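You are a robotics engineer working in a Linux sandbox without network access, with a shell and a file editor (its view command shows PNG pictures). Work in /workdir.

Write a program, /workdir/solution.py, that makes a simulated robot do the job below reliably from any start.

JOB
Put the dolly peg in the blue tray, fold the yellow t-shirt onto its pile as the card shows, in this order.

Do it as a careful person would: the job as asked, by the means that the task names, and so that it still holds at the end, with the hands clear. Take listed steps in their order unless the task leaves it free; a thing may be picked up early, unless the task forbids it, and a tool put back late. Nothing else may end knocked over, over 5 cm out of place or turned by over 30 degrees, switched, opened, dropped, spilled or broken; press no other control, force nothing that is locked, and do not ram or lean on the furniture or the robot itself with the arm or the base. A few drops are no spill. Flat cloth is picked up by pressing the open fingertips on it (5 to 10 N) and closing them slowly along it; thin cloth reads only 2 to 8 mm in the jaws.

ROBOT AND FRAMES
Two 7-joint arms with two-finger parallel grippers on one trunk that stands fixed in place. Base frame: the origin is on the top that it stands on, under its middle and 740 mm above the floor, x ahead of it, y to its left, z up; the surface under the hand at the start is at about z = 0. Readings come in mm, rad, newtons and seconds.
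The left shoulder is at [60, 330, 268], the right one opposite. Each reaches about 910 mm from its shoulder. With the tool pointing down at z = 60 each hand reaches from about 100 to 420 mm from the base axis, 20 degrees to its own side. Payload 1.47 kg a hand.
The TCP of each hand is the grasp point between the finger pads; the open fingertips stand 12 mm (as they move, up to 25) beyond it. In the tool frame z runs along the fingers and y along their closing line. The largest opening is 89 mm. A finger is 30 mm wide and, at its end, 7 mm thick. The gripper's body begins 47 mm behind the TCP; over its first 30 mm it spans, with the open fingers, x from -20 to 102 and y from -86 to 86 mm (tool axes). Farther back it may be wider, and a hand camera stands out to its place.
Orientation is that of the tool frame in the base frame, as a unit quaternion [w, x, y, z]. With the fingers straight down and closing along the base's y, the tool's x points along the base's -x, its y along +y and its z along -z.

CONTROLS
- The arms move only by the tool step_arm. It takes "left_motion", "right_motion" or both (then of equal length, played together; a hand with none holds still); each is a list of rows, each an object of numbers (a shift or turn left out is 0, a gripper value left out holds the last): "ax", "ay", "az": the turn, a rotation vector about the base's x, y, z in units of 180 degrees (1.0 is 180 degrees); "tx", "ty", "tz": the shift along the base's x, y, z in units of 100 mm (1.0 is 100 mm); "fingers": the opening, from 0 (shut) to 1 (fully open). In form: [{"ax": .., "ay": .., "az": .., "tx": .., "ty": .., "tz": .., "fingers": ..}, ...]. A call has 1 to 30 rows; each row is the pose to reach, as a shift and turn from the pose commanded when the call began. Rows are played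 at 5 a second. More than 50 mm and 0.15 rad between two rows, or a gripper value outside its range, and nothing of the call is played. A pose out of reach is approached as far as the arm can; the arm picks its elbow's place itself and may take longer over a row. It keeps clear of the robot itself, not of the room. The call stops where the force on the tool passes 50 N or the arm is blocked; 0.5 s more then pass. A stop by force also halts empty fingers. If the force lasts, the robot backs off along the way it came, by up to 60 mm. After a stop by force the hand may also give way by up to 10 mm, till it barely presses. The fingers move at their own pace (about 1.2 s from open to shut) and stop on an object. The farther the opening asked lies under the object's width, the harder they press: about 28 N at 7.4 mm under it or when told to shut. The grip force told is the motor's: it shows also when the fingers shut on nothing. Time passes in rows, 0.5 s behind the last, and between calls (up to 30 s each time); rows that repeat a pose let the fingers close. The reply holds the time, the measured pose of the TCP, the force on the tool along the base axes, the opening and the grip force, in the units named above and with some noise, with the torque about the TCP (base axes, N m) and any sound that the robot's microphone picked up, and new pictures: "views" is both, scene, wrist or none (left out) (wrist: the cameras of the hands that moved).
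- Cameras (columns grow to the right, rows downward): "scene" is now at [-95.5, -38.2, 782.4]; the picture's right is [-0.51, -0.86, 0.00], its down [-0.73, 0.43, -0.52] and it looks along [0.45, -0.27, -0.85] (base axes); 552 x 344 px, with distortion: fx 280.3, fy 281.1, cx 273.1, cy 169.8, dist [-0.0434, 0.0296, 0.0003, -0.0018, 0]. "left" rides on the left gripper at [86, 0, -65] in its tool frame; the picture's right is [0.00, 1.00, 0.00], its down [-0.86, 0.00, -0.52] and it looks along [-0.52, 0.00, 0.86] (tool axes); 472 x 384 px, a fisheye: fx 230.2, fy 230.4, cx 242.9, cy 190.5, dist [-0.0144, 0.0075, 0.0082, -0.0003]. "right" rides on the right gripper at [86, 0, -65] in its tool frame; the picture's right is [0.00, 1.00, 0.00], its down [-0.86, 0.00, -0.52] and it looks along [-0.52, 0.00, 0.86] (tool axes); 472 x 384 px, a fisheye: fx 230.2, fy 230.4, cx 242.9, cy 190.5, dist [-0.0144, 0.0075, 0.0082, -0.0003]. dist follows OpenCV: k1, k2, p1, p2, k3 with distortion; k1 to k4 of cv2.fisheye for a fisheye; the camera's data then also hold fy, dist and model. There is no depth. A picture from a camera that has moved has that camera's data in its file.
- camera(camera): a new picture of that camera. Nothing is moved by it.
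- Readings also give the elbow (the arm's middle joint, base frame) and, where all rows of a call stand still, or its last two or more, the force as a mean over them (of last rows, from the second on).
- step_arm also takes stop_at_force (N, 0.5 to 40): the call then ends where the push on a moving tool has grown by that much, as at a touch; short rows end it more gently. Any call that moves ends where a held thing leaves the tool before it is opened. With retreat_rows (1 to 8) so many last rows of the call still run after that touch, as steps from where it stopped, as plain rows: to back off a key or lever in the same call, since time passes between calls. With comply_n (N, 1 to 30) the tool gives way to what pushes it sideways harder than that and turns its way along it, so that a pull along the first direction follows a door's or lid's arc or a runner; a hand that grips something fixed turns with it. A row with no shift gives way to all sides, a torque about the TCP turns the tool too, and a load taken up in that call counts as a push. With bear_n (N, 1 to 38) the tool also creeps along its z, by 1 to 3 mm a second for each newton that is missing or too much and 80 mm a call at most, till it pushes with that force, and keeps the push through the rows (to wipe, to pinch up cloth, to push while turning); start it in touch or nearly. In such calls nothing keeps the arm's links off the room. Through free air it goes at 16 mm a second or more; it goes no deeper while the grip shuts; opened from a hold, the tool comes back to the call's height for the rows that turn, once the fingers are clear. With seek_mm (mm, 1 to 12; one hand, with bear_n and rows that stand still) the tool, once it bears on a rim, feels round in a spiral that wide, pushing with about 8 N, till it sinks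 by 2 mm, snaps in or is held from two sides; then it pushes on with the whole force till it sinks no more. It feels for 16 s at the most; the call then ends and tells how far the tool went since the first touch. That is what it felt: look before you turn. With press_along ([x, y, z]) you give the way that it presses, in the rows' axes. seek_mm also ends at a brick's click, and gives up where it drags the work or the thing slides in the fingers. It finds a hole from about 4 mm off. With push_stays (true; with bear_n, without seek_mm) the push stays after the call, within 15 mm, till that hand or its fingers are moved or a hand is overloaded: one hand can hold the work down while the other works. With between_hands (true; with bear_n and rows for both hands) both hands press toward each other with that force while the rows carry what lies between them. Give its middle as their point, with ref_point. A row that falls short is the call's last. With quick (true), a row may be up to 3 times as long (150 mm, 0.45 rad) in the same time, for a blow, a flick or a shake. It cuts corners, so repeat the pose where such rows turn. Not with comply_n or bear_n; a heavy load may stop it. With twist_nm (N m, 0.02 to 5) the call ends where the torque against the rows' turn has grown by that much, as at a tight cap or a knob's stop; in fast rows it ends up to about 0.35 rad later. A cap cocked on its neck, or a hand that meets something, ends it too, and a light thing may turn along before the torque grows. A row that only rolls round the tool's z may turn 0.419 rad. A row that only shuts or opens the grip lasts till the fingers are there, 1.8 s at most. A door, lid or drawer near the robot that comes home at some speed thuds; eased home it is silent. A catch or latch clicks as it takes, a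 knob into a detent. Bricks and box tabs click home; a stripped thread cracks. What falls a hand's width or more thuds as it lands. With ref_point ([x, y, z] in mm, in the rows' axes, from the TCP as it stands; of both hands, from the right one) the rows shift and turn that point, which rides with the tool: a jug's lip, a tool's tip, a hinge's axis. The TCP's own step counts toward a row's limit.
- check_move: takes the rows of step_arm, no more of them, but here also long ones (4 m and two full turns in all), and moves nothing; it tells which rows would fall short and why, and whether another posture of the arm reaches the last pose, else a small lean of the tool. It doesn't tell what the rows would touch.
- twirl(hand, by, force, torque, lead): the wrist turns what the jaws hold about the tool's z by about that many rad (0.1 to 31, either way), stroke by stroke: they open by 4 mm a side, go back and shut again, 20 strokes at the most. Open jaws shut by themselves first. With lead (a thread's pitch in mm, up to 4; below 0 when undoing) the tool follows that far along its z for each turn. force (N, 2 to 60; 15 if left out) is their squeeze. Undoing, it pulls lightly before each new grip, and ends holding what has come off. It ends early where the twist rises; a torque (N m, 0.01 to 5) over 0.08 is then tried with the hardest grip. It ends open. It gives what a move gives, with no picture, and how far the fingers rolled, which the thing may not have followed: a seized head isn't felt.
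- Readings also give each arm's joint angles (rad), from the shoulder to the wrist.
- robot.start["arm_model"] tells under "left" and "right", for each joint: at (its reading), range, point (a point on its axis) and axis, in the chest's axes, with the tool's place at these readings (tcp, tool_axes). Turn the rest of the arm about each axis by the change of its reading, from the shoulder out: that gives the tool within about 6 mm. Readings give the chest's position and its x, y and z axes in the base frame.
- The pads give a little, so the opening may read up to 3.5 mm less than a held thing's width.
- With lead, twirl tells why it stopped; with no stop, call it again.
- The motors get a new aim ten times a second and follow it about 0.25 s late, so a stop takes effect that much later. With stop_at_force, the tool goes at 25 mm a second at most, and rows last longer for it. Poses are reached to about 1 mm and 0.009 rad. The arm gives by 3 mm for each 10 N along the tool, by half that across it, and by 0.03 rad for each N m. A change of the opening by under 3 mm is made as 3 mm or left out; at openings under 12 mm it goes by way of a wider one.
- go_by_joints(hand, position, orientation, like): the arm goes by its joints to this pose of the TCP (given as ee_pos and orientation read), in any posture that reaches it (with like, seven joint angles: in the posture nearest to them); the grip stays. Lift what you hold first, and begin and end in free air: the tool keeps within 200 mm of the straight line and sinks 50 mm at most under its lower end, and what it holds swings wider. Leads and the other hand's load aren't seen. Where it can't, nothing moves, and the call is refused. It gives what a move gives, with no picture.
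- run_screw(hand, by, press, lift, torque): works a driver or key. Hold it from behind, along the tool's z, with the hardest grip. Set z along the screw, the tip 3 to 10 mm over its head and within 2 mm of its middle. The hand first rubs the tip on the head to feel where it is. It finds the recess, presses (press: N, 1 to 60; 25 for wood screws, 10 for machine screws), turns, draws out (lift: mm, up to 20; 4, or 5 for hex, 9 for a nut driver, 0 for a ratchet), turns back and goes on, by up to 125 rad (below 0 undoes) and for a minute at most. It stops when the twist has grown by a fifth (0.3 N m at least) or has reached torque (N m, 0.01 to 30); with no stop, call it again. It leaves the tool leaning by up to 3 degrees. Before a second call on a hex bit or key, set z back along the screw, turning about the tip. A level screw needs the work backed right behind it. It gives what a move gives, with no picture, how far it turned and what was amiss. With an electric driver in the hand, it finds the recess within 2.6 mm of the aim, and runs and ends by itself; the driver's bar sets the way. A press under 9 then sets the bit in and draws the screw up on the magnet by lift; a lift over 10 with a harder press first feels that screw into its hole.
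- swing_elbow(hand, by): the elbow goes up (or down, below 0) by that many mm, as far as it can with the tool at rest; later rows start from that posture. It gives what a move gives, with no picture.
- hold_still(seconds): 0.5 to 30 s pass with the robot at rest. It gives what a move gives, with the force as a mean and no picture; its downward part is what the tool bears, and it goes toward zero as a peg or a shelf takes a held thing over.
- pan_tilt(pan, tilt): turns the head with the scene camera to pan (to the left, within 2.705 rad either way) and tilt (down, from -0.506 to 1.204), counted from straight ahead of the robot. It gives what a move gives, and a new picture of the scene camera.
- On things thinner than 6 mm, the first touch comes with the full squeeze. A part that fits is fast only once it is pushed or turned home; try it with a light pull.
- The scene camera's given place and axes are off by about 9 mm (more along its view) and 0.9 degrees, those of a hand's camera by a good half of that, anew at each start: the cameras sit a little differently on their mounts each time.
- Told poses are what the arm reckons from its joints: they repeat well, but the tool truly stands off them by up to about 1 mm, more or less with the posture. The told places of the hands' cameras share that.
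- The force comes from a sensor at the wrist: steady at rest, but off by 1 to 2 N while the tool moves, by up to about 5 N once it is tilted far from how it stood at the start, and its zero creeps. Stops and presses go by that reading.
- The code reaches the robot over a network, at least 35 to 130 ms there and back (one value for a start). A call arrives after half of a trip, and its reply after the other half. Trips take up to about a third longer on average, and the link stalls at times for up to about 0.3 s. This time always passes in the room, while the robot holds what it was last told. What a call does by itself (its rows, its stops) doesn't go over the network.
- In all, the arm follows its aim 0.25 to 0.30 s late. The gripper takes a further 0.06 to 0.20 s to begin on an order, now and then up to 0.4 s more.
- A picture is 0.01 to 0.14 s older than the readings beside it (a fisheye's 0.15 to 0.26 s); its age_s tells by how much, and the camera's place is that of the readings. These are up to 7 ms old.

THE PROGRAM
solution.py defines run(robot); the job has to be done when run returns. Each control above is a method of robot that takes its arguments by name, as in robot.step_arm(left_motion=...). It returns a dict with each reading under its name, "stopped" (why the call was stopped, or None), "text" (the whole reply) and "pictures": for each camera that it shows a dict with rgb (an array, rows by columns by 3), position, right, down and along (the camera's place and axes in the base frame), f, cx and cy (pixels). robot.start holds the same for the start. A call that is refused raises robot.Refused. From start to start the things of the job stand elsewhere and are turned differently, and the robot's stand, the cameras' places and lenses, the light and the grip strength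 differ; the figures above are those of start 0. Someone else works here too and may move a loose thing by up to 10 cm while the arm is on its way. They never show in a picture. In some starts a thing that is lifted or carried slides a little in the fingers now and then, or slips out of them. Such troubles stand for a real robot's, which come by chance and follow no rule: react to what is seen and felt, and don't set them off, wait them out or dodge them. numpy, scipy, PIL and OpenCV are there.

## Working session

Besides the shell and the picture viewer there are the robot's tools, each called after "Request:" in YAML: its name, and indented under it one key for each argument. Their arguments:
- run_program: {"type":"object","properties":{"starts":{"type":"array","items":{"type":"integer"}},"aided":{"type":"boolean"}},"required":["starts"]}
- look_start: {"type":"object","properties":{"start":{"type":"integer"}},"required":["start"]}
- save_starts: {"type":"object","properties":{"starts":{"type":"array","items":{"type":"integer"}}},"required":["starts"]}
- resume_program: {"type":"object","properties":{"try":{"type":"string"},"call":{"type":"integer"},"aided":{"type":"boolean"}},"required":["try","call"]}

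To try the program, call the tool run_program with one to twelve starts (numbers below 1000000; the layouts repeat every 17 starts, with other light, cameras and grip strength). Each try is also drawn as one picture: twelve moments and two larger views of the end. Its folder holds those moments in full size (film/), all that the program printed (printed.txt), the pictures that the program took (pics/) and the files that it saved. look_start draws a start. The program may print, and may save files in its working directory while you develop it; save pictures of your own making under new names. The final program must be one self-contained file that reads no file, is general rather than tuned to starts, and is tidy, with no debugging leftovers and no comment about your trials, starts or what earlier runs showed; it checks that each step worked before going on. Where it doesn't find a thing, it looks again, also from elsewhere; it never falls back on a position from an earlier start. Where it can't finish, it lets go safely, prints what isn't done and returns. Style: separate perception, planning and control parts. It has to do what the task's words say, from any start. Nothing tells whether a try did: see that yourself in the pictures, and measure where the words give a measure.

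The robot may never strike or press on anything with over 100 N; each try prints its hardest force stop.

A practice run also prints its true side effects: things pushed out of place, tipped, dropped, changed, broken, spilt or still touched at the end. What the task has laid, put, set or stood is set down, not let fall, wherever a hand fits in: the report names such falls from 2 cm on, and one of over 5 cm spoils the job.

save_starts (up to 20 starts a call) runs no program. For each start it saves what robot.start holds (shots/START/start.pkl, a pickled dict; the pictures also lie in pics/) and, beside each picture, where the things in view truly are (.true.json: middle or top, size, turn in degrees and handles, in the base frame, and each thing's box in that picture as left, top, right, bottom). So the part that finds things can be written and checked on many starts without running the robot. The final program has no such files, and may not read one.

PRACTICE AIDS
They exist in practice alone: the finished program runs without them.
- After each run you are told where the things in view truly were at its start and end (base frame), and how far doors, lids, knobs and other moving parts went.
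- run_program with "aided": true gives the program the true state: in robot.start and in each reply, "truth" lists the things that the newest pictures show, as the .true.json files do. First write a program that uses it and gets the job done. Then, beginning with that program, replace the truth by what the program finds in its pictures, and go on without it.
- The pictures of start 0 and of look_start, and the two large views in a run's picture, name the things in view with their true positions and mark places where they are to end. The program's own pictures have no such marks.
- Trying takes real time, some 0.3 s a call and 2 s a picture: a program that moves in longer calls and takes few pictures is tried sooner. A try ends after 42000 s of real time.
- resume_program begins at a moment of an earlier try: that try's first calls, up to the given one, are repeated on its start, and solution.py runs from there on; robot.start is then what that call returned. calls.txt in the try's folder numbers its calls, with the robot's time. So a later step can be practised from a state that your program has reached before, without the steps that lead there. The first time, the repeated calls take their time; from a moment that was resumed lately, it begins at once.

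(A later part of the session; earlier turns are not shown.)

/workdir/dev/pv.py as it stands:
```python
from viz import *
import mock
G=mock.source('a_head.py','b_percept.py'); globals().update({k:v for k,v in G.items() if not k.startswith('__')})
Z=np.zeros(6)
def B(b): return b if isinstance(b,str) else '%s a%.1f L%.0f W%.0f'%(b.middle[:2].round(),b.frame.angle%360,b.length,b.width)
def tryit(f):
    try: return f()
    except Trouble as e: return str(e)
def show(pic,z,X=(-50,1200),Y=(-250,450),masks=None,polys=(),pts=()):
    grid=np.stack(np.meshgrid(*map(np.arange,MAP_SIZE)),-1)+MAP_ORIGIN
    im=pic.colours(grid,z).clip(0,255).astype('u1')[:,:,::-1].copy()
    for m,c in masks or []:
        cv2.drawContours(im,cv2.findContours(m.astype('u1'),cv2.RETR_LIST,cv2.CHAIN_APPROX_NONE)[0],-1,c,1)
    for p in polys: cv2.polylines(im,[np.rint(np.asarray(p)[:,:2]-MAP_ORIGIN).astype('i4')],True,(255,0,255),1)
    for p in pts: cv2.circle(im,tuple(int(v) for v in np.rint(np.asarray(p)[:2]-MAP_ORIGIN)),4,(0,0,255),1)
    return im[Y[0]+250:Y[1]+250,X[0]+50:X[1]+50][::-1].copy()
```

```bash
cd /workdir; ls; ls dev | head -100; wc -l src/*.py; cat dev/mk.sh
```

```text
__pycache__
dev
pics
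runs
shots
solution.py
src
start0
base.py
cache
cam.py
clean031.py
clean033.py
cr.py
dbg.py
e1.py
e10.py
e11.py
e12.py
e13.py
e14.py
e14q.py
e15.py
e16.py
e17.py
e18.py
e19.py
e2.py
e3.py
e4.py
e5.py
e6.py
e7.py
e8.py
e9.py
ed.py
ends.py
fin.py
ids.py
kin.py
load.txt
m1.png
m2.png
m3.png
map.py
mj.py
mk.sh
mock.py
mont.py
mv.py
old017
old019
old020
old021
old025
old026
old027
old029
old030
old031
p15.py
p16.py
p20.py
p21.py
p21b.py
p24.py
p26.py
p27.py
p28.py
p29.py
p31.py
p32.py
p33.py
pics.py
prim.py
pv.py
quiet.py
r.txt
rv.py
sm.py
solution_014.py
solution_021.py
strip.py
t.py
t10.py
t11.py
t12.py
t13.py
t14.py
t15.py
t16.py
t17.py
t18.py
t19.py
t2.py
t20.py
t21.py
t22.py
t23.py
t24.py
t25.py
t26.py
t27.py
t28.py
t29.py
t3.py
t30.py
t31.py
  138 src/a_head.py
  314 src/b_percept.py
  229 src/c_plan.py
  244 src/d_control.py
  251 src/e_job.py
 1176 total
#!/bin/bash
cd /workdir/dev; cat ../src/a_head.py ../src/b_percept.py ../src/c_plan.py ../src/d_control.py ../src/e_job.py "$@" > ../solution.py
```

```bash
cd /workdir; cat src/c_plan.py
```

```text
# ================================================================ planning

LEVEL = np.zeros(3)
LEFT_REACH = 805       # how far from its shoulder the left hand can lay cloth down
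FLIP_STATION = 565     # the farthest place along the bench where both hands can lay the packet
ROLL_MARGIN = 17       # the wrist can't roll its camera to within this angle of the arm's base
ELBOW_ROOM = 16        # the left hand leans by this angle to keep clear of the right one
HEM_SLACK = -28        # how far outside the fold line the side is folded at the hem, which spreads when it hangs,
SLEEVE_SLACK = 27      # and at the sleeve, which is drawn on as the fingers slide off it
SLEEVE_TUCK = 22       # the sleeve is laid this far toward the hem, which tucks the shoulder in
HEM_DRIFT = 6          # the carried hem drifts to the right by this much
STACK_GATHER = 31      # how much of the packet's side is pinched to carry it, if its halves lie flush
STACK_LEAN = 15        # the hand leans back by this angle as it lays the packet on the pile


@dataclass(frozen=True)
class Pose:
    """A hand's pose. The hand's camera sits on the side opposite to `yaw`; the jaws close across it."""
    tip: np.ndarray             # the fingertips' lowest point
    yaw: float
    lean: np.ndarray = None     # where the fingers point off the vertical, as a vector in degrees
    gap: float = None           # opening of the jaws; None keeps it
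    brink: np.ndarray = None    # for a pinch astride a thick edge: the way from the cloth to the bare bench
    anchored: bool = False      # in such a pinch the inner fingertip stays in place, so that no layer is dragged

    def __post_init__(self):
        object.__setattr__(self, 'tip', np.array(self.tip, float))
        object.__setattr__(self, 'lean', LEVEL if self.lean is None else self.lean)

    def moved(self, shift, **changes):
        return replace(self, tip=self.tip + shift, **changes)


@dataclass
class Stroke:
    """One handling of the cloth. For each hand: where it pinches, the legs of its way, and how it lets go."""
    grips: dict
    legs: list
    release: dict
    thickness: dict = None      # the least opening that shows all layers to be held
    inward: np.ndarray = None   # which way a pinch is shifted to take more cloth
    back: np.ndarray = None     # which way the hand's way must then be shifted, if at all


def view_of(place, yaw, height):
    """A pose from which the hand's camera sees a place in the clear part of its picture."""
    return Pose(place * [1, 1, 0] + (55 - 0.35 * height) * heading(yaw) + height * UP, yaw)


def far_view_of(place, shoulder, aside=0.0):
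    """A pose from which the hand's camera looks straight down on a far place."""
    outward = bearing(place - shoulder)
    return Pose(Frame(place, outward).point(-45, aside, 270), outward + 180, 28 * heading(outward))


def edge_grip(edge, outward, gather, yaw):
    """One finger just outside the cloth's edge, the other `gather` mm inside it."""
    gap = gather + 6
    return Pose(edge * [1, 1, 0] + outward * (6 - gap / 2) + UP, yaw, gap=gap)


def corner_pose(frame, half, shoulders, hand, ahead, height, forward=0.0):
    """A hand that holds an edge `half` off its middle, clear of the other hand, with its camera on the outside."""
    if hand == 'left':
        tip = frame.point(ahead, half, height)
        yaw = min(frame.angle + 270, bearing(tip - shoulders[hand]) + 360 - ROLL_MARGIN)
        return Pose(tip, yaw, forward * frame.along - ELBOW_ROOM * frame.across)
    tip = frame.point(ahead, -half, height)
    return Pose(tip, max(frame.angle + 85, bearing(tip - shoulders[hand]) + ROLL_MARGIN), forward * frame.along)


def sweep_off(pose, forward, gap, length, lead=4):
    """Opens a little and slides on, so that the pinched edge drops flat behind the fingers."""
    steps = ((0.25 * lead, 0), (0.5 * lead, 0), (lead, 0), (max(0.35 * length, lead + 4), 0), (0.7 * length, 0),
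             (length, 2), (length + 3, 25), (0.5 * length, 80))
    return [pose.moved(forward * ahead + UP * up, gap=gap) for ahead, up in steps]


def plan_workspace(tray):
    """Where the shirt is folded: the middle of its hem, clear of the tray and within reach of both hands."""
    frame = Frame(np.array([300.0, 176.0, 0.0]), -15)
    return Frame(frame.origin + [max(0.0, frame.local(tray.corners)[:, 0].max() + 46), 0, 0], frame.angle)


def plan_turn_over(shirt, goal, half):
    """Lifts the shirt by one fold line and lays it face down on `goal`, which also brings that side in."""
    frame, inset = shirt.frame, 20
    span = shirt.shoulder - 24 - inset
    grips = {'left': Pose(frame.point(inset, half + 20, 3), frame.angle + 270, frame.along, gap=50),
             'right': Pose(frame.point(shirt.shoulder - 18, half - 3, 4), frame.angle + 360, 8 * frame.along, gap=30)}

    def both(left, angle, extra=0.0, tilt=0.0):
        right = left + span * heading(angle) - extra * heading(angle + 90)
        return Pose(left, angle + 270), Pose(right, angle + 360, tilt * heading(angle + 90))

    start, end = grips['left'].tip, goal.point(inset, 22 - half)
    peeled = start - 110 * frame.across - 35 * frame.along + 196 * UP
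    hanging = end + 380 * goal.across + 335 * UP
    swung = (peeled + hanging) / 2 * [1, 1, 0] + 30 * goal.across + 340 * UP
    turn = [both(peeled, frame.angle + 10), both(swung, (frame.angle + 10 + goal.angle) / 2), both(hanging, goal.angle - 2)]
    lay = [both(end + ahead * goal.across + height * UP, goal.angle, extra, tilt)
           for ahead, height, extra, tilt in ((280, 205, 0, 0), (110, 75, 8, 0), (30, 28, 14, 4), (0, 10, 16, 5))]
    legs = [dict(zip(HANDS, map(list, zip(*leg)))) for leg in (turn, lay)]
    left, right = lay[-1]
    release = {'left': sweep_off(left, LEVEL, 30, 45), 'right': sweep_off(right, -goal.across, 30, 15)}
    return Stroke(grips, legs, release, {'left': 3.1, 'right': 2.5}, frame.along)


def plan_side(shirt, width, span):
    """Folds the far side over, by its hem corner and its sleeve tip, to leave a strip of this width.

    A creased sleeve is drawn out on the way, so its length is taken from the spread shirt's span.
    """
    frame = shirt.frame
    corner, tip = shirt.hem_corner + 15 * frame.along, shirt.sleeve_tip - 5 * frame.along
    creased = max(0.0, (span + width) / 2 - 8 - frame.local(tip)[1])
    grips, arcs = {}, {}
    for hand, edge, gather, slack, tuck, height, tilt in (('left', corner, 16, HEM_SLACK, 0, 16, 20),
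                                                          ('right', tip, 20, SLEEVE_SLACK - creased / 2, SLEEVE_TUCK, 22, 12)):
        radius = frame.local(edge)[1] - width - slack
        if radius < 20:    # this end is already folded in
            continue
        grips[hand] = edge_grip(edge, frame.across, gather, frame.angle + 180)
        arcs[hand] = [grips[hand].moved(-frame.across * radius * (1 - math.cos(part * math.pi)) - frame.along * tuck * part
                                        + UP * (0.75 * radius * math.sin(part * math.pi) + height * part),
                                        lean=tilt * part * frame.across, gap=None)
                      for part in (0.3, 0.5, 0.7, 0.86, 1.0)]
    if not grips:
        raise Missed('no side is left to fold in')
    release = {hand: sweep_off(arc[-1], -frame.across, 16, 45) for hand, arc in arcs.items()}
    return Stroke(grips, [arcs], release, dict.fromkeys(HANDS, 1.2), -frame.across, frame.across)


def plan_hem_lift(strip, shoulders):
    """Raises the hem by its corners and draws the strip back till its collar end is within reach of both hands.

    Also gives the station along the strip at which the collar end then lies.
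    """
    frame, half = strip.frame, strip.width / 2 - 16
    grips = {hand: replace(corner_pose(frame, half - 2, shoulders, hand, 15, 1), gap=42) for hand in HANDS}
    grips['left'] = replace(grips['left'], brink=-frame.along)
    back = max(0.0, np.linalg.norm((frame.point(strip.length, strip.width / 2) - shoulders['left'])[:2]) - LEFT_REACH)
    leg = {hand: [corner_pose(frame, half, shoulders, hand, *place) for place in ((35 - back / 2, 80), (64 - back, 100))]
           for hand in HANDS}
    return Stroke(grips, [leg], {}, dict.fromkeys(HANDS, 2.3), frame.along), strip.length - max(0.0, back - 12)


def plan_hem_lay(strip, shoulders, collar, length):
    """Lays the raised hem toward the collar end, now at the station `collar`, to leave a packet of this length."""
    frame, half = strip.frame, strip.width / 2 - 16
    end = collar - (2 * length - strip.length + 65)

    def pose(hand, short, height):
        part = max(1 - short / 175, 0)
        tilt = -22 * part if hand == 'right' else 0
        return corner_pose(frame, half, shoulders, hand, end - short, height, tilt).moved(HEM_DRIFT * part * frame.across)

    leg = {hand: [pose(hand, *place) for place in ((200, 84), (140, 74), (80, 58), (34, 47), (0, 43))] for hand in HANDS}
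    return Stroke({}, [leg], {hand: sweep_off(path[-1], frame.along, 18, 36) for hand, path in leg.items()})


def plan_flip_goal(packet, pile):
    """Where the packet is laid collar side up: within reach of both hands, with one side toward the pile."""
    last = nearest_turn(pile.frame.angle + 90, 0)
    first = float(np.clip(last, -30, -20))
    middle = pile.middle + (FLIP_STATION - pile.middle[0]) * np.array([1, math.tan(math.radians((first + last) / 2)), 0])
    middle[1] = np.clip(middle[1], 140, 200)
    return Box.around(middle, first + 270, packet.length, packet.width, packet.top)


def plan_flip(packet, goal, shoulders):
    """Lifts the packet by the corners of its folded edge, turns it as it hangs and lays it down on its other face."""
    frame, last = packet.frame, Frame(goal.frame.origin, goal.frame.angle - 180)
    gap, hanging = 51, packet.length - 18

    def both(way):
        return {hand: [corner_pose(axes, packet.width / 2 - 22, shoulders, hand, *place) for axes, *place in way]
                for hand in HANDS}

    grips = {hand: replace(path[0], gap=gap) for hand, path in both([(frame, gap / 2 - 6, 6, 4)]).items()}
    run_up = hanging + 85
    midway = Frame((frame.point(90) + last.point(-run_up)) / 2, (frame.angle + last.angle) / 2)
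    lift = both([(frame, 45, 90), (frame, 75, 165), (frame, 90, hanging + 12)])
    turn = both([(midway, 0, hanging + 15), (last, -run_up, hanging + 12)])
    lay = both([(last, -short, height, -tilt) for short, height, tilt in
                ((run_up - 45, hanging - 35, 0), (160, 115, 4.5), (90, 62, 10.5), (45, 32, 15), (20, 22, 15))])
    release = {hand: sweep_off(path[-1], last.along, 34, 36, 10) for hand, path in lay.items()}
    return Stroke(grips, [lift, turn, lay], release, dict.fromkeys(HANDS, 3.0), frame.along)


def plan_stack_goal(packet, pile, lean_in):
    """Where the packet is aimed: a hand that must lean to reach the pile lays it down shifted and turned by that lean."""
    frame = pile.frame
    lean = lean_in(Pose(frame.point(pile.length / 2, 55, pile.top + 20), frame.angle, -STACK_LEAN * frame.across))
    along, across = lean @ frame.along, lean @ frame.across
    middle = frame.point(pile.length / 2 - 5 - 0.55 * along, -0.3 * across)
    return Box.around(middle, frame.angle - 3 - 0.42 * along - 0.1 * across, packet.length, packet.width, pile.top)


def plan_stack(packet, goal):
    """Takes the packet by the middle of one side, trails it along the bench and draws it steeply up onto the pile.

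    It follows the hand like a trailer, so the way is planned for a point behind the hand.
    """
    first, last = (nearest_turn(box.frame.angle + 90, 0) for box in (packet, goal))
    station, behind = 0.525 * packet.length, 60
    gather = STACK_GATHER + float(np.clip(0.8 * (packet.bulge - 14), 0, 10))
    grip = edge_grip(packet.frame.point(station, packet.flank), heading(first), gather, first + 270)
    grip = grip.moved(4 * UP, brink=heading(first), anchored=True)
    near = Frame(goal.frame.point(station, -packet.width / 2), last)
    hanging, reach = packet.width - gather / 2 - 36, packet.width - gather + 3

    def pose(tip, angle, lean=10):
        return Pose(tip, angle + 270, -lean * heading(angle))

    ends = [grip.tip * [1, 1, 0] - behind * heading(first), near.point(-5 - behind)]
    span = np.linalg.norm(ends[1] - ends[0])
    axle = CubicHermiteSpline([0, 1], ends, [span * heading(first), span * heading(last)])
    trail = []
    for part, height in ((0.1, 55), (0.3, 85), (0.5, 93), (0.75, (85 + hanging) / 2), (1, hanging)):
        angle = bearing(axle(part, 1))
        trail.append(pose(axle(part) + behind * heading(angle) + height * UP, angle))
    climb = [pose(near.point(ahead, 0, goal.top + height), last) for ahead, height in ((45, hanging - 32), (100, hanging - 57))]
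    lay = [pose(near.point(ahead, 0, goal.top + height), last, STACK_LEAN) for ahead, height in ((reach - 22, 52), (reach, 20))]
    legs = [{'right': leg} for leg in (trail, climb, lay)]
    release = {'right': sweep_off(lay[-1], near.along, 36, 37, 12)}
    return Stroke({'right': grip}, legs, release, {'right': 5.6}, -heading(first), -near.along)
```

```bash
cd /workdir; cat src/e_job.py
```

```text
# ================================================================ the job

PARKED = Pose((200, 480, 250), 180)
BENCH_MIDDLE = np.array([475.0, 95.0, 0.0])
MOVED = 35        # cloth that has shifted by this much since it was looked at has been moved
EDGE_SLACK = 25   # how far the folded shirt may end off the pile's edges
OVERVIEWS = [view_of(BENCH_MIDDLE + [aside, 12, 0], 270, height) for aside, height in ((0, 320), (200, 280), (-200, 280))]


class Job:
    def __init__(self, robot):
        self.rig = Rig(robot)
        self.shoulders = {hand: arm.shoulder for hand, arm in self.rig.arms.items()}
        self.mount = np.zeros(6)
        self.tray = self.pile = self.spread = self.last_picture = None
        self.undone = ['putting the dolly peg in the blue tray', 'folding the yellow t-shirt onto its pile']

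    @property
    def fold_line(self):
        """How far from its middle the shirt is folded."""
        return self.pile.width / 2 + 2

    def picture(self):
        self.last_picture = Picture(self.rig.photograph(), self.mount)
        return self.last_picture

    def look(self, pose):
        self.rig.travel('right', pose)
        if self.rig.width('right') < FULL_GAP - 5:
            self.rig.set_gaps({'right': FULL_GAP})
        return self.picture()

    def search(self, finder, poses):
        """Looks from one pose after another till the finder has what it wants."""
        for pose in poses:
            try:
                return finder(self.look(pose))
            except NotSeen as failure:
                last = failure
        raise last

    def search_around(self, finder, place, yaw, height):
        return self.search(finder, [view_of(place, yaw, height), view_of(place, yaw - 20, height + 70),
                                    view_of(place, 180, height + 70)])

    def calibrate(self):
        self.rig.travel('left', PARKED)
        middle = self.search(lambda picture: centre_of(spread_outline(TopView(picture, CLOTH_TOP))), OVERVIEWS)
        pictures = [self.look(view_of(middle + [aside, out, 0], yaw, height))
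                    for aside, out, yaw, height in ((0, 0, 270, 330), (0, 20, 190, 220), (0, 60, 110, 300), (200, 20, 270, 280))]
        self.mount = fit_mount(pictures)

    # ---------------------------------------------------------------- the peg

    def pick_peg(self, peg):
        rig = self.rig
        for _ in range(4):
            grip = Pose(peg.middle + UP * (peg.top - 13), nearest_turn(peg.frame.angle, 240, 180))
            before, peg = peg, find_peg(self.look(grip.moved(120 * UP)), peg.top - 8)
            if np.linalg.norm(peg.middle - before.middle) < 12:
                break
        grip = Pose(peg.middle + UP * (peg.top - 13), nearest_turn(peg.frame.angle, grip.yaw, 180), gap=49)
        rig.move({'right': [grip.moved(70 * UP), grip.moved(40 * UP), grip.moved(15 * UP), grip]}, step=20)
        rig.set_gaps({'right': 0})
        rig.move({'right': [grip.moved(42 * UP, gap=None)]})
        return self.holds_peg()

    def holds_peg(self):
        return 9 < self.rig.width('right') < 22

    def place_peg(self, tray):
        rig = self.rig
        for _ in range(3):
            yaw = nearest_turn(tray.frame.angle, 265, 180)
            low = Pose(tray.middle + 50 * UP, yaw)
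            rig.move({'right': [low, low.moved(20 * heading(yaw) + 60 * UP)]})
            if not self.holds_peg():
                return
            before, tray = tray, find_tray(self.picture())
            if np.linalg.norm(tray.middle - before.middle) < 15:
                break
        place = Pose(tray.middle + 9 * UP, nearest_turn(tray.frame.angle, yaw, 180))
        rig.move({'right': [place.moved(45 * UP), place.moved(26 * UP)]}, step=20)
        if not self.holds_peg():
            return
        rig.lower(['right'], 26)
        rig.set_gaps({'right': 40})
        rig.move({'right': [place.moved(80 * UP)]})

    def peg_is_stowed(self):
        picture = self.look(view_of(self.tray.middle, 270, 170))
        self.tray = find_tray(picture)
        return self.tray.distance(find_peg(picture, 12).corners).max() < 3

    def stow_peg(self):
        for _ in range(5):
            self.tray = self.search(find_tray, OVERVIEWS)
            with suppress(NotSeen, Stopped):
                peg = self.search(find_peg, OVERVIEWS)
                if self.tray.distance(peg.middle) < 40 and self.peg_is_stowed():
                    return
                if self.pick_peg(peg):
                    self.place_peg(self.tray)
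                    if self.peg_is_stowed():
                        return
            self.rig.let_go()
        raise Trouble('the peg is not in the tray')

    # ---------------------------------------------------------------- looking at the shirt

    def measure_pile(self, near, asides):
        pictures = [self.look(far_view_of(near, self.shoulders['right'], aside)) for aside in asides]
        top = height_of(pictures, [find_printed(picture, 45, near)[1] for picture in pictures], 45)
        return replace(find_printed(pictures[-1], top - 3, near)[0], top=top + 5)

    def see_pile(self, near=None):
        """Measures the pile where it was last seen; if it isn't there, searches the bench for it."""
        if near is not None:
            with suppress(NotSeen):
                return self.measure_pile(near, (130, 0))
        near = self.search(lambda picture: find_printed(picture, 35, near)[0], OVERVIEWS[1:] + OVERVIEWS[:1]).middle
        with suppress(NotSeen):
            return self.measure_pile(near, (130, 0))
        return self.measure_pile(near, (90, -30))

    def see_spread(self, _=None):
        return self.search(lambda picture: find_shirt(picture, self.fold_line), OVERVIEWS)

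    def see_half_folded(self, strip):
        return self.search_around(lambda picture: find_half_folded(picture, strip, self.pile),
                                  strip.frame.point(strip.length / 2, 75), strip.frame.angle + 270, 290)

    def see_strip(self, strip):
        return self.search_around(lambda picture: find_folded(picture, strip, self.pile),
                                  strip.middle, strip.frame.angle + 270, 250)

    def see_packet(self, packet):
        return self.search_around(lambda picture: find_folded(picture, packet, self.pile),
                                  packet.middle, packet.frame.angle + 270, 170)

    def see_flipped(self, packet):
        self.pile = self.see_pile(self.pile.middle)
        return self.search_around(lambda picture: find_folded(picture, packet, self.pile, collar_up=True),
                                  packet.middle, packet.frame.angle, 170)

    def see_stacked(self, pile):
        stacked = self.see_pile(pile.middle)
        if stacked.top < pile.top + 10:
            raise NotSeen('the shirt is not on the pile')
        return stacked

    # ---------------------------------------------------------------- handling the shirt

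    def take(self, stroke):
        """Pinches the cloth, again and deeper where too little is held. Tells how much deeper, for each hand."""
        rig, planned_from = self.rig, self.last_picture
        for hand in ('right', 'left'):
            if hand in stroke.grips:
                rig.travel(hand, stroke.grips[hand].moved(110 * UP))
        if 'right' in stroke.grips and cloth_shift(planned_from, self.picture(), stroke.grips['right'].tip) > MOVED:
            raise Missed('the shirt has been moved')
        grips, weak = dict(stroke.grips), list(stroke.grips)
        for attempt in range(3):
            if attempt:
                rig.move({hand: [grip.moved(4 * UP, gap=None)] for hand, grip in grips.items()})
                rig.set_gaps({hand: grips[hand].gap for hand in weak})
                grips.update({hand: grips[hand].moved(4 * stroke.inward, gap=grips[hand].gap + 10) for hand in weak})
            rig.pinch({hand: grips[hand] for hand in weak})
            rig.move({hand: [grip.moved(24 * UP, gap=None)] for hand, grip in grips.items()})
            weak = [hand for hand in grips if rig.width(hand) < stroke.thickness[hand]]
            if not weak:
                break
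        if min(map(rig.width, grips)) < 1:
            raise Missed('the cloth could not be pinched')
        return {hand: grip.gap - stroke.grips[hand].gap for hand, grip in grips.items()}

    def perform(self, stroke):
        deeper = self.take(stroke) if stroke.grips else {}
        for leg in (*stroke.legs, stroke.release):
            if stroke.back is not None:
                leg = {hand: [pose.moved(deeper[hand] * stroke.back) for pose in path] for hand, path in leg.items()}
            self.rig.move(leg)
        if 'left' in stroke.release:
            self.rig.travel('left', PARKED)

    def turn_over(self, shirt):
        self.spread = shirt
        goal = plan_workspace(self.tray)
        self.perform(plan_turn_over(shirt, goal, self.fold_line))
        return Box(goal, shirt.length, 2 * self.fold_line, 6)

    def fold_side(self, shirt):
        width = 2 * self.fold_line
        self.perform(plan_side(shirt, width, self.spread.span))
        return Box(Frame(shirt.frame.point(0, width / 2 + 6), shirt.frame.angle), shirt.length, width, 6)

    def fold_hem(self, strip):
        lift, collar = plan_hem_lift(strip, self.shoulders)
        length = self.pile.length + 1
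        self.perform(lift)
        self.perform(plan_hem_lay(strip, self.shoulders, collar, length))
        return Box(Frame(strip.frame.point(collar - length), strip.frame.angle), length, strip.width + 12, 14)

    def flip(self, packet):
        goal = plan_flip_goal(packet, self.pile)
        self.perform(plan_flip(packet, goal, self.shoulders))
        return goal

    def stack(self, packet):
        self.perform(plan_stack(packet, plan_stack_goal(packet, self.pile, self.rig.arms['right'].lean)))
        return self.pile

    def fold_shirt(self):
        """Does the steps in turn. A look after each one tells whether it has worked; one that left no trace is repeated."""
        steps = (self.turn_over, self.fold_side, self.fold_hem, self.flip, self.stack)
        looks = (self.see_spread, self.see_half_folded, self.see_strip, self.see_packet, self.see_flipped, self.see_stacked)
        self.pile = self.see_pile()
        shirt, expected = self.see_spread(), None
        for step, look_before, look_after in zip(steps, looks, looks[1:]):
            for tries_left in (2, 1, 0):
                try:
                    goal = step(shirt)
                    shirt, expected = look_after(goal), goal
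                    break
                except Trouble:
                    if not tries_left:
                        raise
                    self.rig.let_go()
                    self.rig.travel('left', PARKED)
                    shirt = look_before(expected)
        offset = np.abs(self.pile.frame.local(shirt.corners) - self.pile.frame.local(self.pile.corners)).max()
        if offset > EDGE_SLACK:
            raise Trouble(f'it lies on the pile, but with a corner {offset:.0f} mm off')

    def run(self):
        self.calibrate()
        for part in (self.stow_peg, self.fold_shirt):
            part()
            self.undone.pop(0)


def run(robot):
    job = Job(robot)
    try:
        job.run()
    except (Trouble, robot.Refused) as trouble:
        print(f'Not done: {" and ".join(job.undone)} ({trouble}).')
        with suppress(Trouble, robot.Refused):
            job.rig.let_go()
```

```bash
cd /workdir; cp dev/clean031.py solution.py; diff -r dev/old031 src; cat dev/cr.py; cat dev/t48.py; ls runs | tail; ls runs/033* | head -20
```

```text
diff -r dev/old031/a_head.py src/a_head.py
119a120
>     bulge: float = 0.0    # how much wider it is there than at its rear end, as when its halves lie askew
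diff -r dev/old031/b_percept.py src/b_percept.py
192a193,200
> def flanks(across):
>     """The right and the left edge of a part of an outline, from its points' offsets."""
>     right, left = across[across < 0], across[across > 0]
>     if min(len(right), len(left)) < 5:
>         raise NotSeen('a side of the cloth is missing')
>     return np.percentile(right, 30), np.percentile(left, 70)
> 
> 
297,298c305,306
<     flank = np.percentile(across[(np.abs(along - 0.55 * box.length) < 35) & (across > 0)], 70)
<     return Folded(box.frame, box.length, box.width, box.top, flank)
---
>     middle, rear = flanks(across[np.abs(along - 0.55 * box.length) < 35]), flanks(across[np.abs(along - 24) < 12])
>     return Folded(box.frame, box.length, box.width, box.top, middle[1], np.ptp(middle) - np.ptp(rear))
diff -r dev/old031/c_plan.py src/c_plan.py
10,11c10,11
< HEM_SLACK = -15        # how far outside the fold line the side's fold is aimed, at the hem
< SLEEVE_SLACK = 14      # and at the sleeve, which is drawn on as the fingers slide off it
---
> HEM_SLACK = -28        # how far outside the fold line the side is folded at the hem, which spreads when it hangs,
> SLEEVE_SLACK = 27      # and at the sleeve, which is drawn on as the fingers slide off it
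14,16c14,15
< STACK_GATHER = 31      # how much of the packet's side is pinched to carry it
< STACK_SHORT = 28       # the hand lets go this far before the place of that side
< STACK_LEAN = 15        # and leans back by this angle
---
> STACK_GATHER = 31      # how much of the packet's side is pinched to carry it, if its halves lie flush
> STACK_LEAN = 15        # the hand leans back by this angle as it lays the packet on the pile
210c209,210
<     grip = edge_grip(packet.frame.point(station, packet.flank), heading(first), STACK_GATHER, first + 270)
---
>     gather = STACK_GATHER + float(np.clip(0.8 * (packet.bulge - 14), 0, 10))
>     grip = edge_grip(packet.frame.point(station, packet.flank), heading(first), gather, first + 270)
213c213
<     hanging = packet.width - STACK_GATHER / 2 - 36
---
>     hanging, reach = packet.width - gather / 2 - 36, packet.width - gather + 3
226,227c226
<     lay = [pose(near.point(ahead, 0, goal.top + height), last, STACK_LEAN)
<            for ahead, height in ((packet.width - STACK_SHORT - 22, 52), (packet.width - STACK_SHORT, 20))]
---
>     lay = [pose(near.point(ahead, 0, goal.top + height), last, STACK_LEAN) for ahead, height in ((reach - 22, 52), (reach, 20))]
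"""clean runs: pictures from pics/, perception redone offline"""
from pv import *
import json,pickle,re,os
from PIL import Image
def shots(run,s):
    fs=sorted(glob.glob(f'/workdir/runs/{run:03d}_start{s}/pics/*_right.json'))[1:]
    return [dict(json.load(open(f)),rgb=np.array(Image.open(f[:-4]+'png').convert('RGB')),name=os.path.basename(f)[:3]) for f in fs]
def starts(run): return sorted(int(d.split('start')[-1]) for d in glob.glob(f'/workdir/runs/{run:03d}_start*'))
def session(run,s):
    f=f'/workdir/dev/cache/{run}_{s}.pkl'; os.makedirs('/workdir/dev/cache',exist_ok=True)
    if not os.path.exists(f):
        sh=shots(run,s); pickle.dump((sh,fit_mount([Picture(x,Z) for x in sh[1:5]])),open(f,'wb'))
    sh,m=pickle.load(open(f,'rb')); return [Picture(x,m) for x in sh]
def inframe(P,frame,z,A=(-40,270),C=(-140,140),res=1,boxes=()):
    a,c=np.meshgrid(np.arange(*A,res),np.arange(C[1],C[0],-res))
    im=P.colours(frame.origin[:2]+a[...,None]*frame.along[:2]+c[...,None]*frame.across[:2],z).clip(0,255).astype('u1')[:,:,::-1].copy()
    for b,col in boxes:
        l=frame.local(b.corners); cv2.polylines(im,[np.rint(np.c_[(l[:,0]-A[0])/res,(C[1]-l[:,1])/res]).astype('i4')],True,col,1)
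    return im
def widths(P,box,st,pile=None):
    v=TopView(P,box.top); a,c=box.frame.local(v.cloth_near(box.middle,20000,pile)).T
    return [round(float(np.ptp(c[np.abs(a-x)<6]))) for x in st]
from cr import *
ims=[];lab=[]
for s in starts(33):
    P=session(33,s); p=P[-1] if s!=95 else P[-10]
    pile=Box(Frame(np.array([1000.,200,0]),-90),219,180,40)
    b=find_folded(p,Box(Frame(np.array([320.,165,0]),-14),447,184,6),pile)
    print(s,len(P),p.shot['name'],b.frame.origin.round(),'a%.1f L%.0f W%.0f'%(b.frame.angle,b.length,b.width),widths(p,b,(15,110,220,330,380),pile))
    ims.append(inframe(p,b.frame,6,A=(-20,470),C=(-115,115)));lab.append(str(s))
mont(ims,'m1.png',3,1,lab)
033_start77
033_start79
033_start81
033_start82
033_start85
033_start86
033_start87
033_start89
033_start91
033_start95
runs/033_start103:
calls.txt
film
film.png
pics
printed.txt
solution.py

runs/033_start76:
calls.txt
film
film.png
pics
printed.txt
solution.py

runs/033_start77:
calls.txt
film
film.png
```

```bash
cd /workdir; cat src/d_control.py; cat dev/mj.py
```

```text
# ================================================================ control

FINGER_REACH = 24      # the nearly shut fingertips stand this far beyond the TCP
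FULL_GAP = 89
NEARLY_SHUT = 14       # the opening from which a pinch is shut in one go
PRESS = 8              # newtons with which the fingertips bear on the cloth
STEEPEST_SCOOP = math.radians(20)
CALL_ROWS = 4
WRIST_REACH = 633      # farthest that the wrist is sent from the shoulder
WRIST_ROOM = 350       # nearest that a raised wrist is sent to it


class Arm:
    """Kinematics of one arm, in the bench frame."""

    def __init__(self, start, hand):
        model, chest = start['arm_model'][hand], np.array(start['chest position'])
        self.rest = np.array(model['at'])
        self.limits = np.array(model['range'])
        self.points = to_bench(np.array(model['point']) + chest)
        self.axes = to_bench(model['axis'])
        self.tcp = to_bench(np.array(model['tcp']) + chest)
        self.tool = BENCH.inv() * Rotation.from_matrix(np.array(model['tool_axes']).T)
        self.shoulder = np.append(self.points[0, :2], chest[2])

    def forward(self, joints):
        """TCP, tool rotation and the joints' points and axes at these joint angles."""
        turns = Rotation.from_rotvec(self.axes * (joints - self.rest)[:, None]).as_matrix()
        turn, shift, points, axes = np.eye(3), np.zeros(3), [], []
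        for point, axis, own in zip(self.points, self.axes, turns):
            points.append(turn @ point + shift)
            axes.append(turn @ axis)
            shift = shift + turn @ (point - own @ point)
            turn = turn @ own
        return turn @ self.tcp + shift, Rotation.from_matrix(turn) * self.tool, np.array(points), np.array(axes)

    def posture(self, tcp, rotation):
        """Joint angles for a tool frame, with the elbow up."""
        joints = np.array([0.0, 0.2, 0.0, 2.0, 0.0, 0.9, 0.0])
        here = bearing(self.forward(joints)[0] - self.shoulder)
        joints[0] = math.radians(nearest_turn(bearing(tcp - self.shoulder) - here, 0))
        left_over = (self.forward(joints)[1].inv() * rotation).as_rotvec()[2]
        joints[6] = np.clip(left_over, *self.limits[6])
        free = np.arange(7) != 2
        for _ in range(25):
            place, turn, points, axes = self.forward(joints)
            error = np.r_[(tcp - place) / 300, (rotation * turn.inv()).as_rotvec()]
            jacobian = np.vstack([np.cross(axes, place - points).T / 300, axes.T])[:, free]
            change = np.linalg.solve(jacobian.T @ jacobian + 1e-3 * np.eye(6), jacobian.T @ error)
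            joints[free] += change / max(1.0, np.abs(change).max() / 0.4)
            if np.abs(change).max() < 1e-3:
                break
        joints[6] = nearest_turn(joints[6], 0, 2 * math.pi)
        return np.clip(joints, *self.limits.T)

    def frame(self, pose):
        """TCP and rotation for a pose, leaned outward as the reach demands, or inward to keep the elbow off the wall."""
        upright = Rotation.from_euler('yz', [180, pose.yaw], degrees=True)
        wanted = Rotation.from_rotvec(np.radians(np.cross(pose.lean, UP))) * upright
        outward = np.cross(heading(bearing(pose.tip - self.shoulder)), UP)
        extra = 0
        for _ in range(70):
            rotation = Rotation.from_rotvec(math.radians(extra) * outward) * wanted
            x, y, z = rotation.as_matrix().T
            tcp = pose.tip - FINGER_REACH * z + UP * (15 * abs(x[2]) + (7 + (pose.gap or 0) / 2) * abs(y[2]))
            wrist = tcp - 247 * z - self.shoulder
            radial = wrist - z * (wrist @ z)
            if np.linalg.norm(wrist - 76 * radial / np.linalg.norm(radial)) > WRIST_REACH - 25 * (pose.brink is not None):
                extra += 1
            elif np.linalg.norm(wrist[:2]) < min(WRIST_ROOM, WRIST_ROOM - 60 + 0.6 * pose.tip[2]):
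                extra -= 1
            else:
                break
        return tcp, rotation

    def lean(self, pose):
        """The lean that the hand really takes in a pose."""
        return np.degrees(np.arcsin(self.frame(pose)[1].apply(UP) * [1, 1, 0]))


class Rig:
    """Moves the hands and takes pictures."""

    def __init__(self, robot):
        self.robot = robot
        self.reading = robot.start
        self.arms = {hand: Arm(robot.start, hand) for hand in HANDS}

    def width(self, hand):
        return self.reading[hand + '_width']

    def tip(self, hand):
        tcp, rotation = tool_frame(self.reading, hand)
        return tcp + rotation.apply([0, 0, FINGER_REACH])

    def _call(self, control, **arguments):
        try:
            self.reading = control(**arguments)
        except self.robot.Refused as refusal:
            self.reading = self.robot.hold_still(seconds=0.5)
            raise Declined(f'a move was refused ({refusal})')
        if self.reading['stopped'] and 'left the tool' not in self.reading['stopped']:    # the jaws' width tells of losses
            raise Stopped(f'a move was stopped ({self.reading["stopped"]})')

    def _rows(self, hand, track):
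        here, turned = tool_frame(self.reading, hand)
        rows = []
        for tcp, rotation, gap in track:
            shift = BENCH.apply(tcp - here) / 100
            turn = BENCH.apply((rotation * turned.inv()).as_rotvec()) / math.pi
            rows.append(dict(zip(('tx', 'ty', 'tz', 'ax', 'ay', 'az'), map(float, (*shift, *turn)))))
            if gap is not None:
                rows[-1]['fingers'] = float(gap) / FULL_GAP
        return rows

    def _play(self, tracks, **options):
        """Plays, for each hand, a list of (tcp, rotation, gap)."""
        motions = {hand + '_motion': self._rows(hand, track) for hand, track in tracks.items()}
        self._call(self.robot.step_arm, **motions, **options)

    def _spaced(self, ways, step):
        """Tracks from where the hands are through their lists of (tcp, rotation, gap), with rows close enough to be played."""
        frames = {hand: [tool_frame(self.reading, hand), *way] for hand, way in ways.items()}
        tracks = {hand: [] for hand in ways}
        for leg in range(len(next(iter(ways.values())))):
            changes = {hand: (frame[leg + 1][0] - frame[leg][0], (frame[leg + 1][1] * frame[leg][1].inv()).as_rotvec())
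                       for hand, frame in frames.items()}
            rows = max(math.ceil(max(np.linalg.norm(shift) / step, np.linalg.norm(turn) / 0.13, 1) - 0.05)
                       for shift, turn in changes.values())
            for hand, (shift, turn) in changes.items():
                tcp, rotation = frames[hand][leg][:2]
                tracks[hand] += [(tcp + shift * part, Rotation.from_rotvec(turn * part) * rotation, ways[hand][leg][2])
                                 for part in np.arange(1, rows + 1) / rows]
        return tracks

    def _follow(self, ways, step=40.0):
        """Plays long ways in several calls, and goes on from where a call ends early."""
        early = 0
        while any(ways.values()):
            tracks = self._spaced(ways, step)
            count = len(next(iter(tracks.values())))
            part = {hand: track[:math.ceil(count / math.ceil(count / CALL_ROWS))] for hand, track in tracks.items()}
            with suppress(Declined):
                self._play(part)
            misses = np.max([[np.linalg.norm(row[0] - tool_frame(self.reading, hand)[0]) for row in track]
                             for hand, track in part.items()], axis=0)
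            done = len(misses) if misses[-1] < 10 else int(np.argmin(misses)) + (misses.min() < 4)
            early += misses[-1] >= 10
            if early > 3:
                raise Stopped('a hand could not follow its way')
            ways = {hand: track[done:] for hand, track in tracks.items()}

    def move(self, paths, step=40.0):
        """Takes the hands together through their lists of poses, `step` mm to a row at most."""
        self._follow({hand: [(*self.arms[hand].frame(pose), pose.gap) for pose in path] for hand, path in paths.items()}, step)

    def _sunk(self, hand, depth, gap=None):
        tcp, rotation = tool_frame(self.reading, hand)
        return tcp - depth * UP, rotation, gap

    def lower(self, hands, by):
        """Lets hands down slowly, till they touch."""
        with suppress(Stopped):
            self._play({hand: [self._sunk(hand, depth) for depth in np.linspace(0, by, 7)[1:]] for hand in hands}, stop_at_force=3)

    def travel(self, hand, pose):
        """Takes an empty hand through free air to a pose, in a posture with the elbow up."""
        tcp, rotation = self.arms[hand].frame(pose)
        x, y, z, w = (BENCH * rotation).as_quat().tolist()
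        self._call(self.robot.go_by_joints, hand=hand, position=BENCH.apply(tcp).tolist(), orientation=[w, x, y, z],
                   like=self.arms[hand].posture(tcp, rotation).tolist())

    def let_go(self):
        """Sets down what the hands hold and raises them clear of all things on the bench."""
        holding = [hand for hand in HANDS if self.reading[hand + '_gripper_force'] > 5 and self.width(hand) > 0.7]
        if holding:
            height = min(self.tip(hand)[2] for hand in holding)
            if height > 75:
                self._follow({hand: [self._sunk(hand, height - 70)] for hand in holding})
            self.lower(holding, min(height, 70) - 6)
            self.set_gaps(dict.fromkeys(holding, 40))
        for hand in HANDS:
            if self.tip(hand)[2] < 110:
                self._follow({hand: [self._sunk(hand, -rise) for rise in (20, 50, 100)]})

    def photograph(self, hand='right'):
        self._call(self.robot.hold_still, seconds=0.5)
        return self.robot.camera(camera=hand)['pictures'][hand]

    def set_gaps(self, gaps):
        self._play({hand: [self._sunk(hand, 0, gap)] for hand, gap in gaps.items()})

    def _press(self, tracks):
        with suppress(Declined):
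            self._play(tracks, bear_n=PRESS, press_along=[0, 0, -1])

    def _closing_line(self, hand, brink):
        line = tool_frame(self.reading, hand)[1].apply([0, 1, 0])
        return line * np.sign(line @ brink)

    def _thickness_under(self, hand, brink):
        """The height of the cloth that the inner fingertip presses on."""
        corner = 15 * abs(tool_frame(self.reading, hand)[1].apply([1, 0, 0])[2])
        return self.tip(hand)[2] - self._closing_line(hand, brink)[2] * self.width(hand) / 2 - corner

    def _astride(self, hand, brink, step, gap):
        """TCP and rotation that keep, at this opening, one fingertip on the bench and the other `step` mm higher."""
        tcp, rotation = tool_frame(self.reading, hand)
        if brink is None:
            return tcp, rotation
        line = self._closing_line(hand, brink)
        tilt = min(math.atan2(step, gap + 7), STEEPEST_SCOOP) + math.asin(line[2])
        turn = Rotation.from_rotvec(tilt * np.cross(UP, heading(bearing(line))))
        pivot = self.tip(hand) - line * gap / 2 * (self.width(hand) < gap + 2)
        return pivot + turn.apply(tcp - pivot), turn * rotation

    def _closing_row(self, hand, pose, step, gap):
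        """A row that shuts the jaws to this opening and keeps their press, though the fingers reach farther as they shut."""
        tcp, rotation = self._astride(hand, pose.brink, step, gap)
        if pose.anchored:
            tcp = tcp - pose.brink * (self.width(hand) - gap) / 2
        farther = 13 * (self.width(hand) ** 2 - gap ** 2) / FULL_GAP ** 2
        too_deep = np.clip((self.reading[hand + '_force'][2] - PRESS) / 4, -1.5, 1.5)
        return tcp + (0.8 * farther + too_deep) * UP, rotation, gap

    def pinch(self, poses):
        """Presses the open fingertips on the cloth and shuts them along it, step by step."""
        self.move({hand: [pose.moved(35 * UP), pose.moved(3 * UP)] for hand, pose in poses.items()}, step=45)
        self._press({hand: [self._sunk(hand, 0, pose.gap)] * 3 for hand, pose in poses.items()})
        if min(self.reading[hand + '_force'][2] for hand in poses) < PRESS / 2:
            self._press({hand: [self._sunk(hand, 0)] * 2 for hand in poses})
        steps = {hand: self._thickness_under(hand, pose.brink) for hand, pose in poses.items() if pose.brink is not None}
        if steps:
            self._press(self._spaced({hand: [(*self._astride(hand, pose.brink, steps.get(hand), pose.gap), None)]
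                                      for hand, pose in poses.items()}, 10))
        calls = math.ceil(max(pose.gap - NEARLY_SHUT for pose in poses.values()) / 9.5)
        for part in np.linspace(1, 0, calls + 1)[1:]:
            with suppress(Declined):
                self._play({hand: [self._closing_row(hand, pose, steps.get(hand), NEARLY_SHUT + part * (pose.gap - NEARLY_SHUT))]
                            for hand, pose in poses.items()})
        with suppress(Declined):
            self._play({hand: [self._sunk(hand, depth, 0) for depth in (1.1, 1.3, 1.5)] for hand in poses})
"""whole job on the kinematic mock, with stubbed perception"""
import sys,json,pickle,mock,numpy as np
from viz import truth
PILES={1:(925,106,256),4:(922,201,271),5:(931,156,287),10:(965,109,236),14:(963,144,260),16:(966,174,268)}
def trial(n,var={},stub=None):
    G=mock.source('a_head.py','b_percept.py','c_plan.py','d_control.py','e_job.py')
    for k,x in var.items(): G[k]=x
    Box,Frame,heading,tb=G['Box'],G['Frame'],G['heading'],G['to_bench']
    def box(c,a,L,W,top): return Box(Frame(np.array([c[0],c[1],0.])-L/2*heading(a),a),L,W,top)
    tr={t['name']:t for t in truth(n)[::-1]}
    p=[t for t in truth(n) if 'folded' in t['name'] and t['centre'][2]>20]
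    pl=(*tb(p[0]['centre'])[:2],p[0]['yaw']+135) if p else PILES[n]
    pile=box(pl,pl[2],218,179,42); tray=box(tb(tr['blue tray']['centre']),tr['blue tray']['yaw']+135,150,100,30)
    peg=[box(tb(tr['dolly peg']['centre']),tr['dolly peg']['yaw']+45,100,16,16)]
    cx=450 if n in(0,7,8,12,13) else 500
    m=mock.Mock(G,n); m.camera=lambda camera: dict(m.read(),pictures={camera:None})
    G.update(Picture=lambda *a:None,TopView=lambda *a:None,spread_outline=lambda v:None,centre_of=lambda o:np.array([cx,85.,0]),fit_mount=lambda p:np.zeros(6),
      find_tray=lambda p:tray,find_peg=lambda p,z=8:peg[0] if z!=12 else box(tray.middle,tray.frame.angle,100,16,20),find_printed=lambda *a:(pile,pile.middle),height_of=lambda *a:60 if 'stack' in m.stats else 35,cloth_shift=lambda *a:0,
      find_shirt=lambda p,h:G['Shirt'](Frame(np.array([cx,315.,0]),-90),447,517,423),
      find_half_folded=lambda p,e,pl:G['HalfFolded'](Frame(e.frame.point(0,-84),e.frame.angle),447,e.frame.point(0,166),e.frame.point(346,253)),
      find_folded=lambda p,e,pl,collar_up=0:(lambda w:G['Folded'](Frame(e.frame.origin,e.frame.angle+(2 if e.length>300 else 0)),min(e.length,438),w,e.top,w/2))(var.get('W',160)+(0 if e.length>300 else 10)))
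    J=G['Job']; J.holds_peg=lambda s:True
    if stub: stub(G,m)
    for nm in('calibrate','stow_peg','see_pile','turn_over','fold_side','fold_hem','flip','stack'):
        def wrap(f,nm=nm):
            def g(s,*a):
                old=m.tag;m.tag=nm;r=f(s,*a);m.tag=old;return r
            return g
        setattr(J,nm,wrap(getattr(J,nm)))
    G['run'](m); return m
if __name__=='__main__':
    ms=[(n,trial(n)) for n in map(int,sys.argv[1:])]
    for tag in ms[0][1].stats:
        print('%-10s'%tag,' '.join('%s=%.0f(%d)'%(k,*min((m.stats[tag][k],n) for n,m in ms if tag in m.stats)) for k in ms[0][1].stats[tag]))
```

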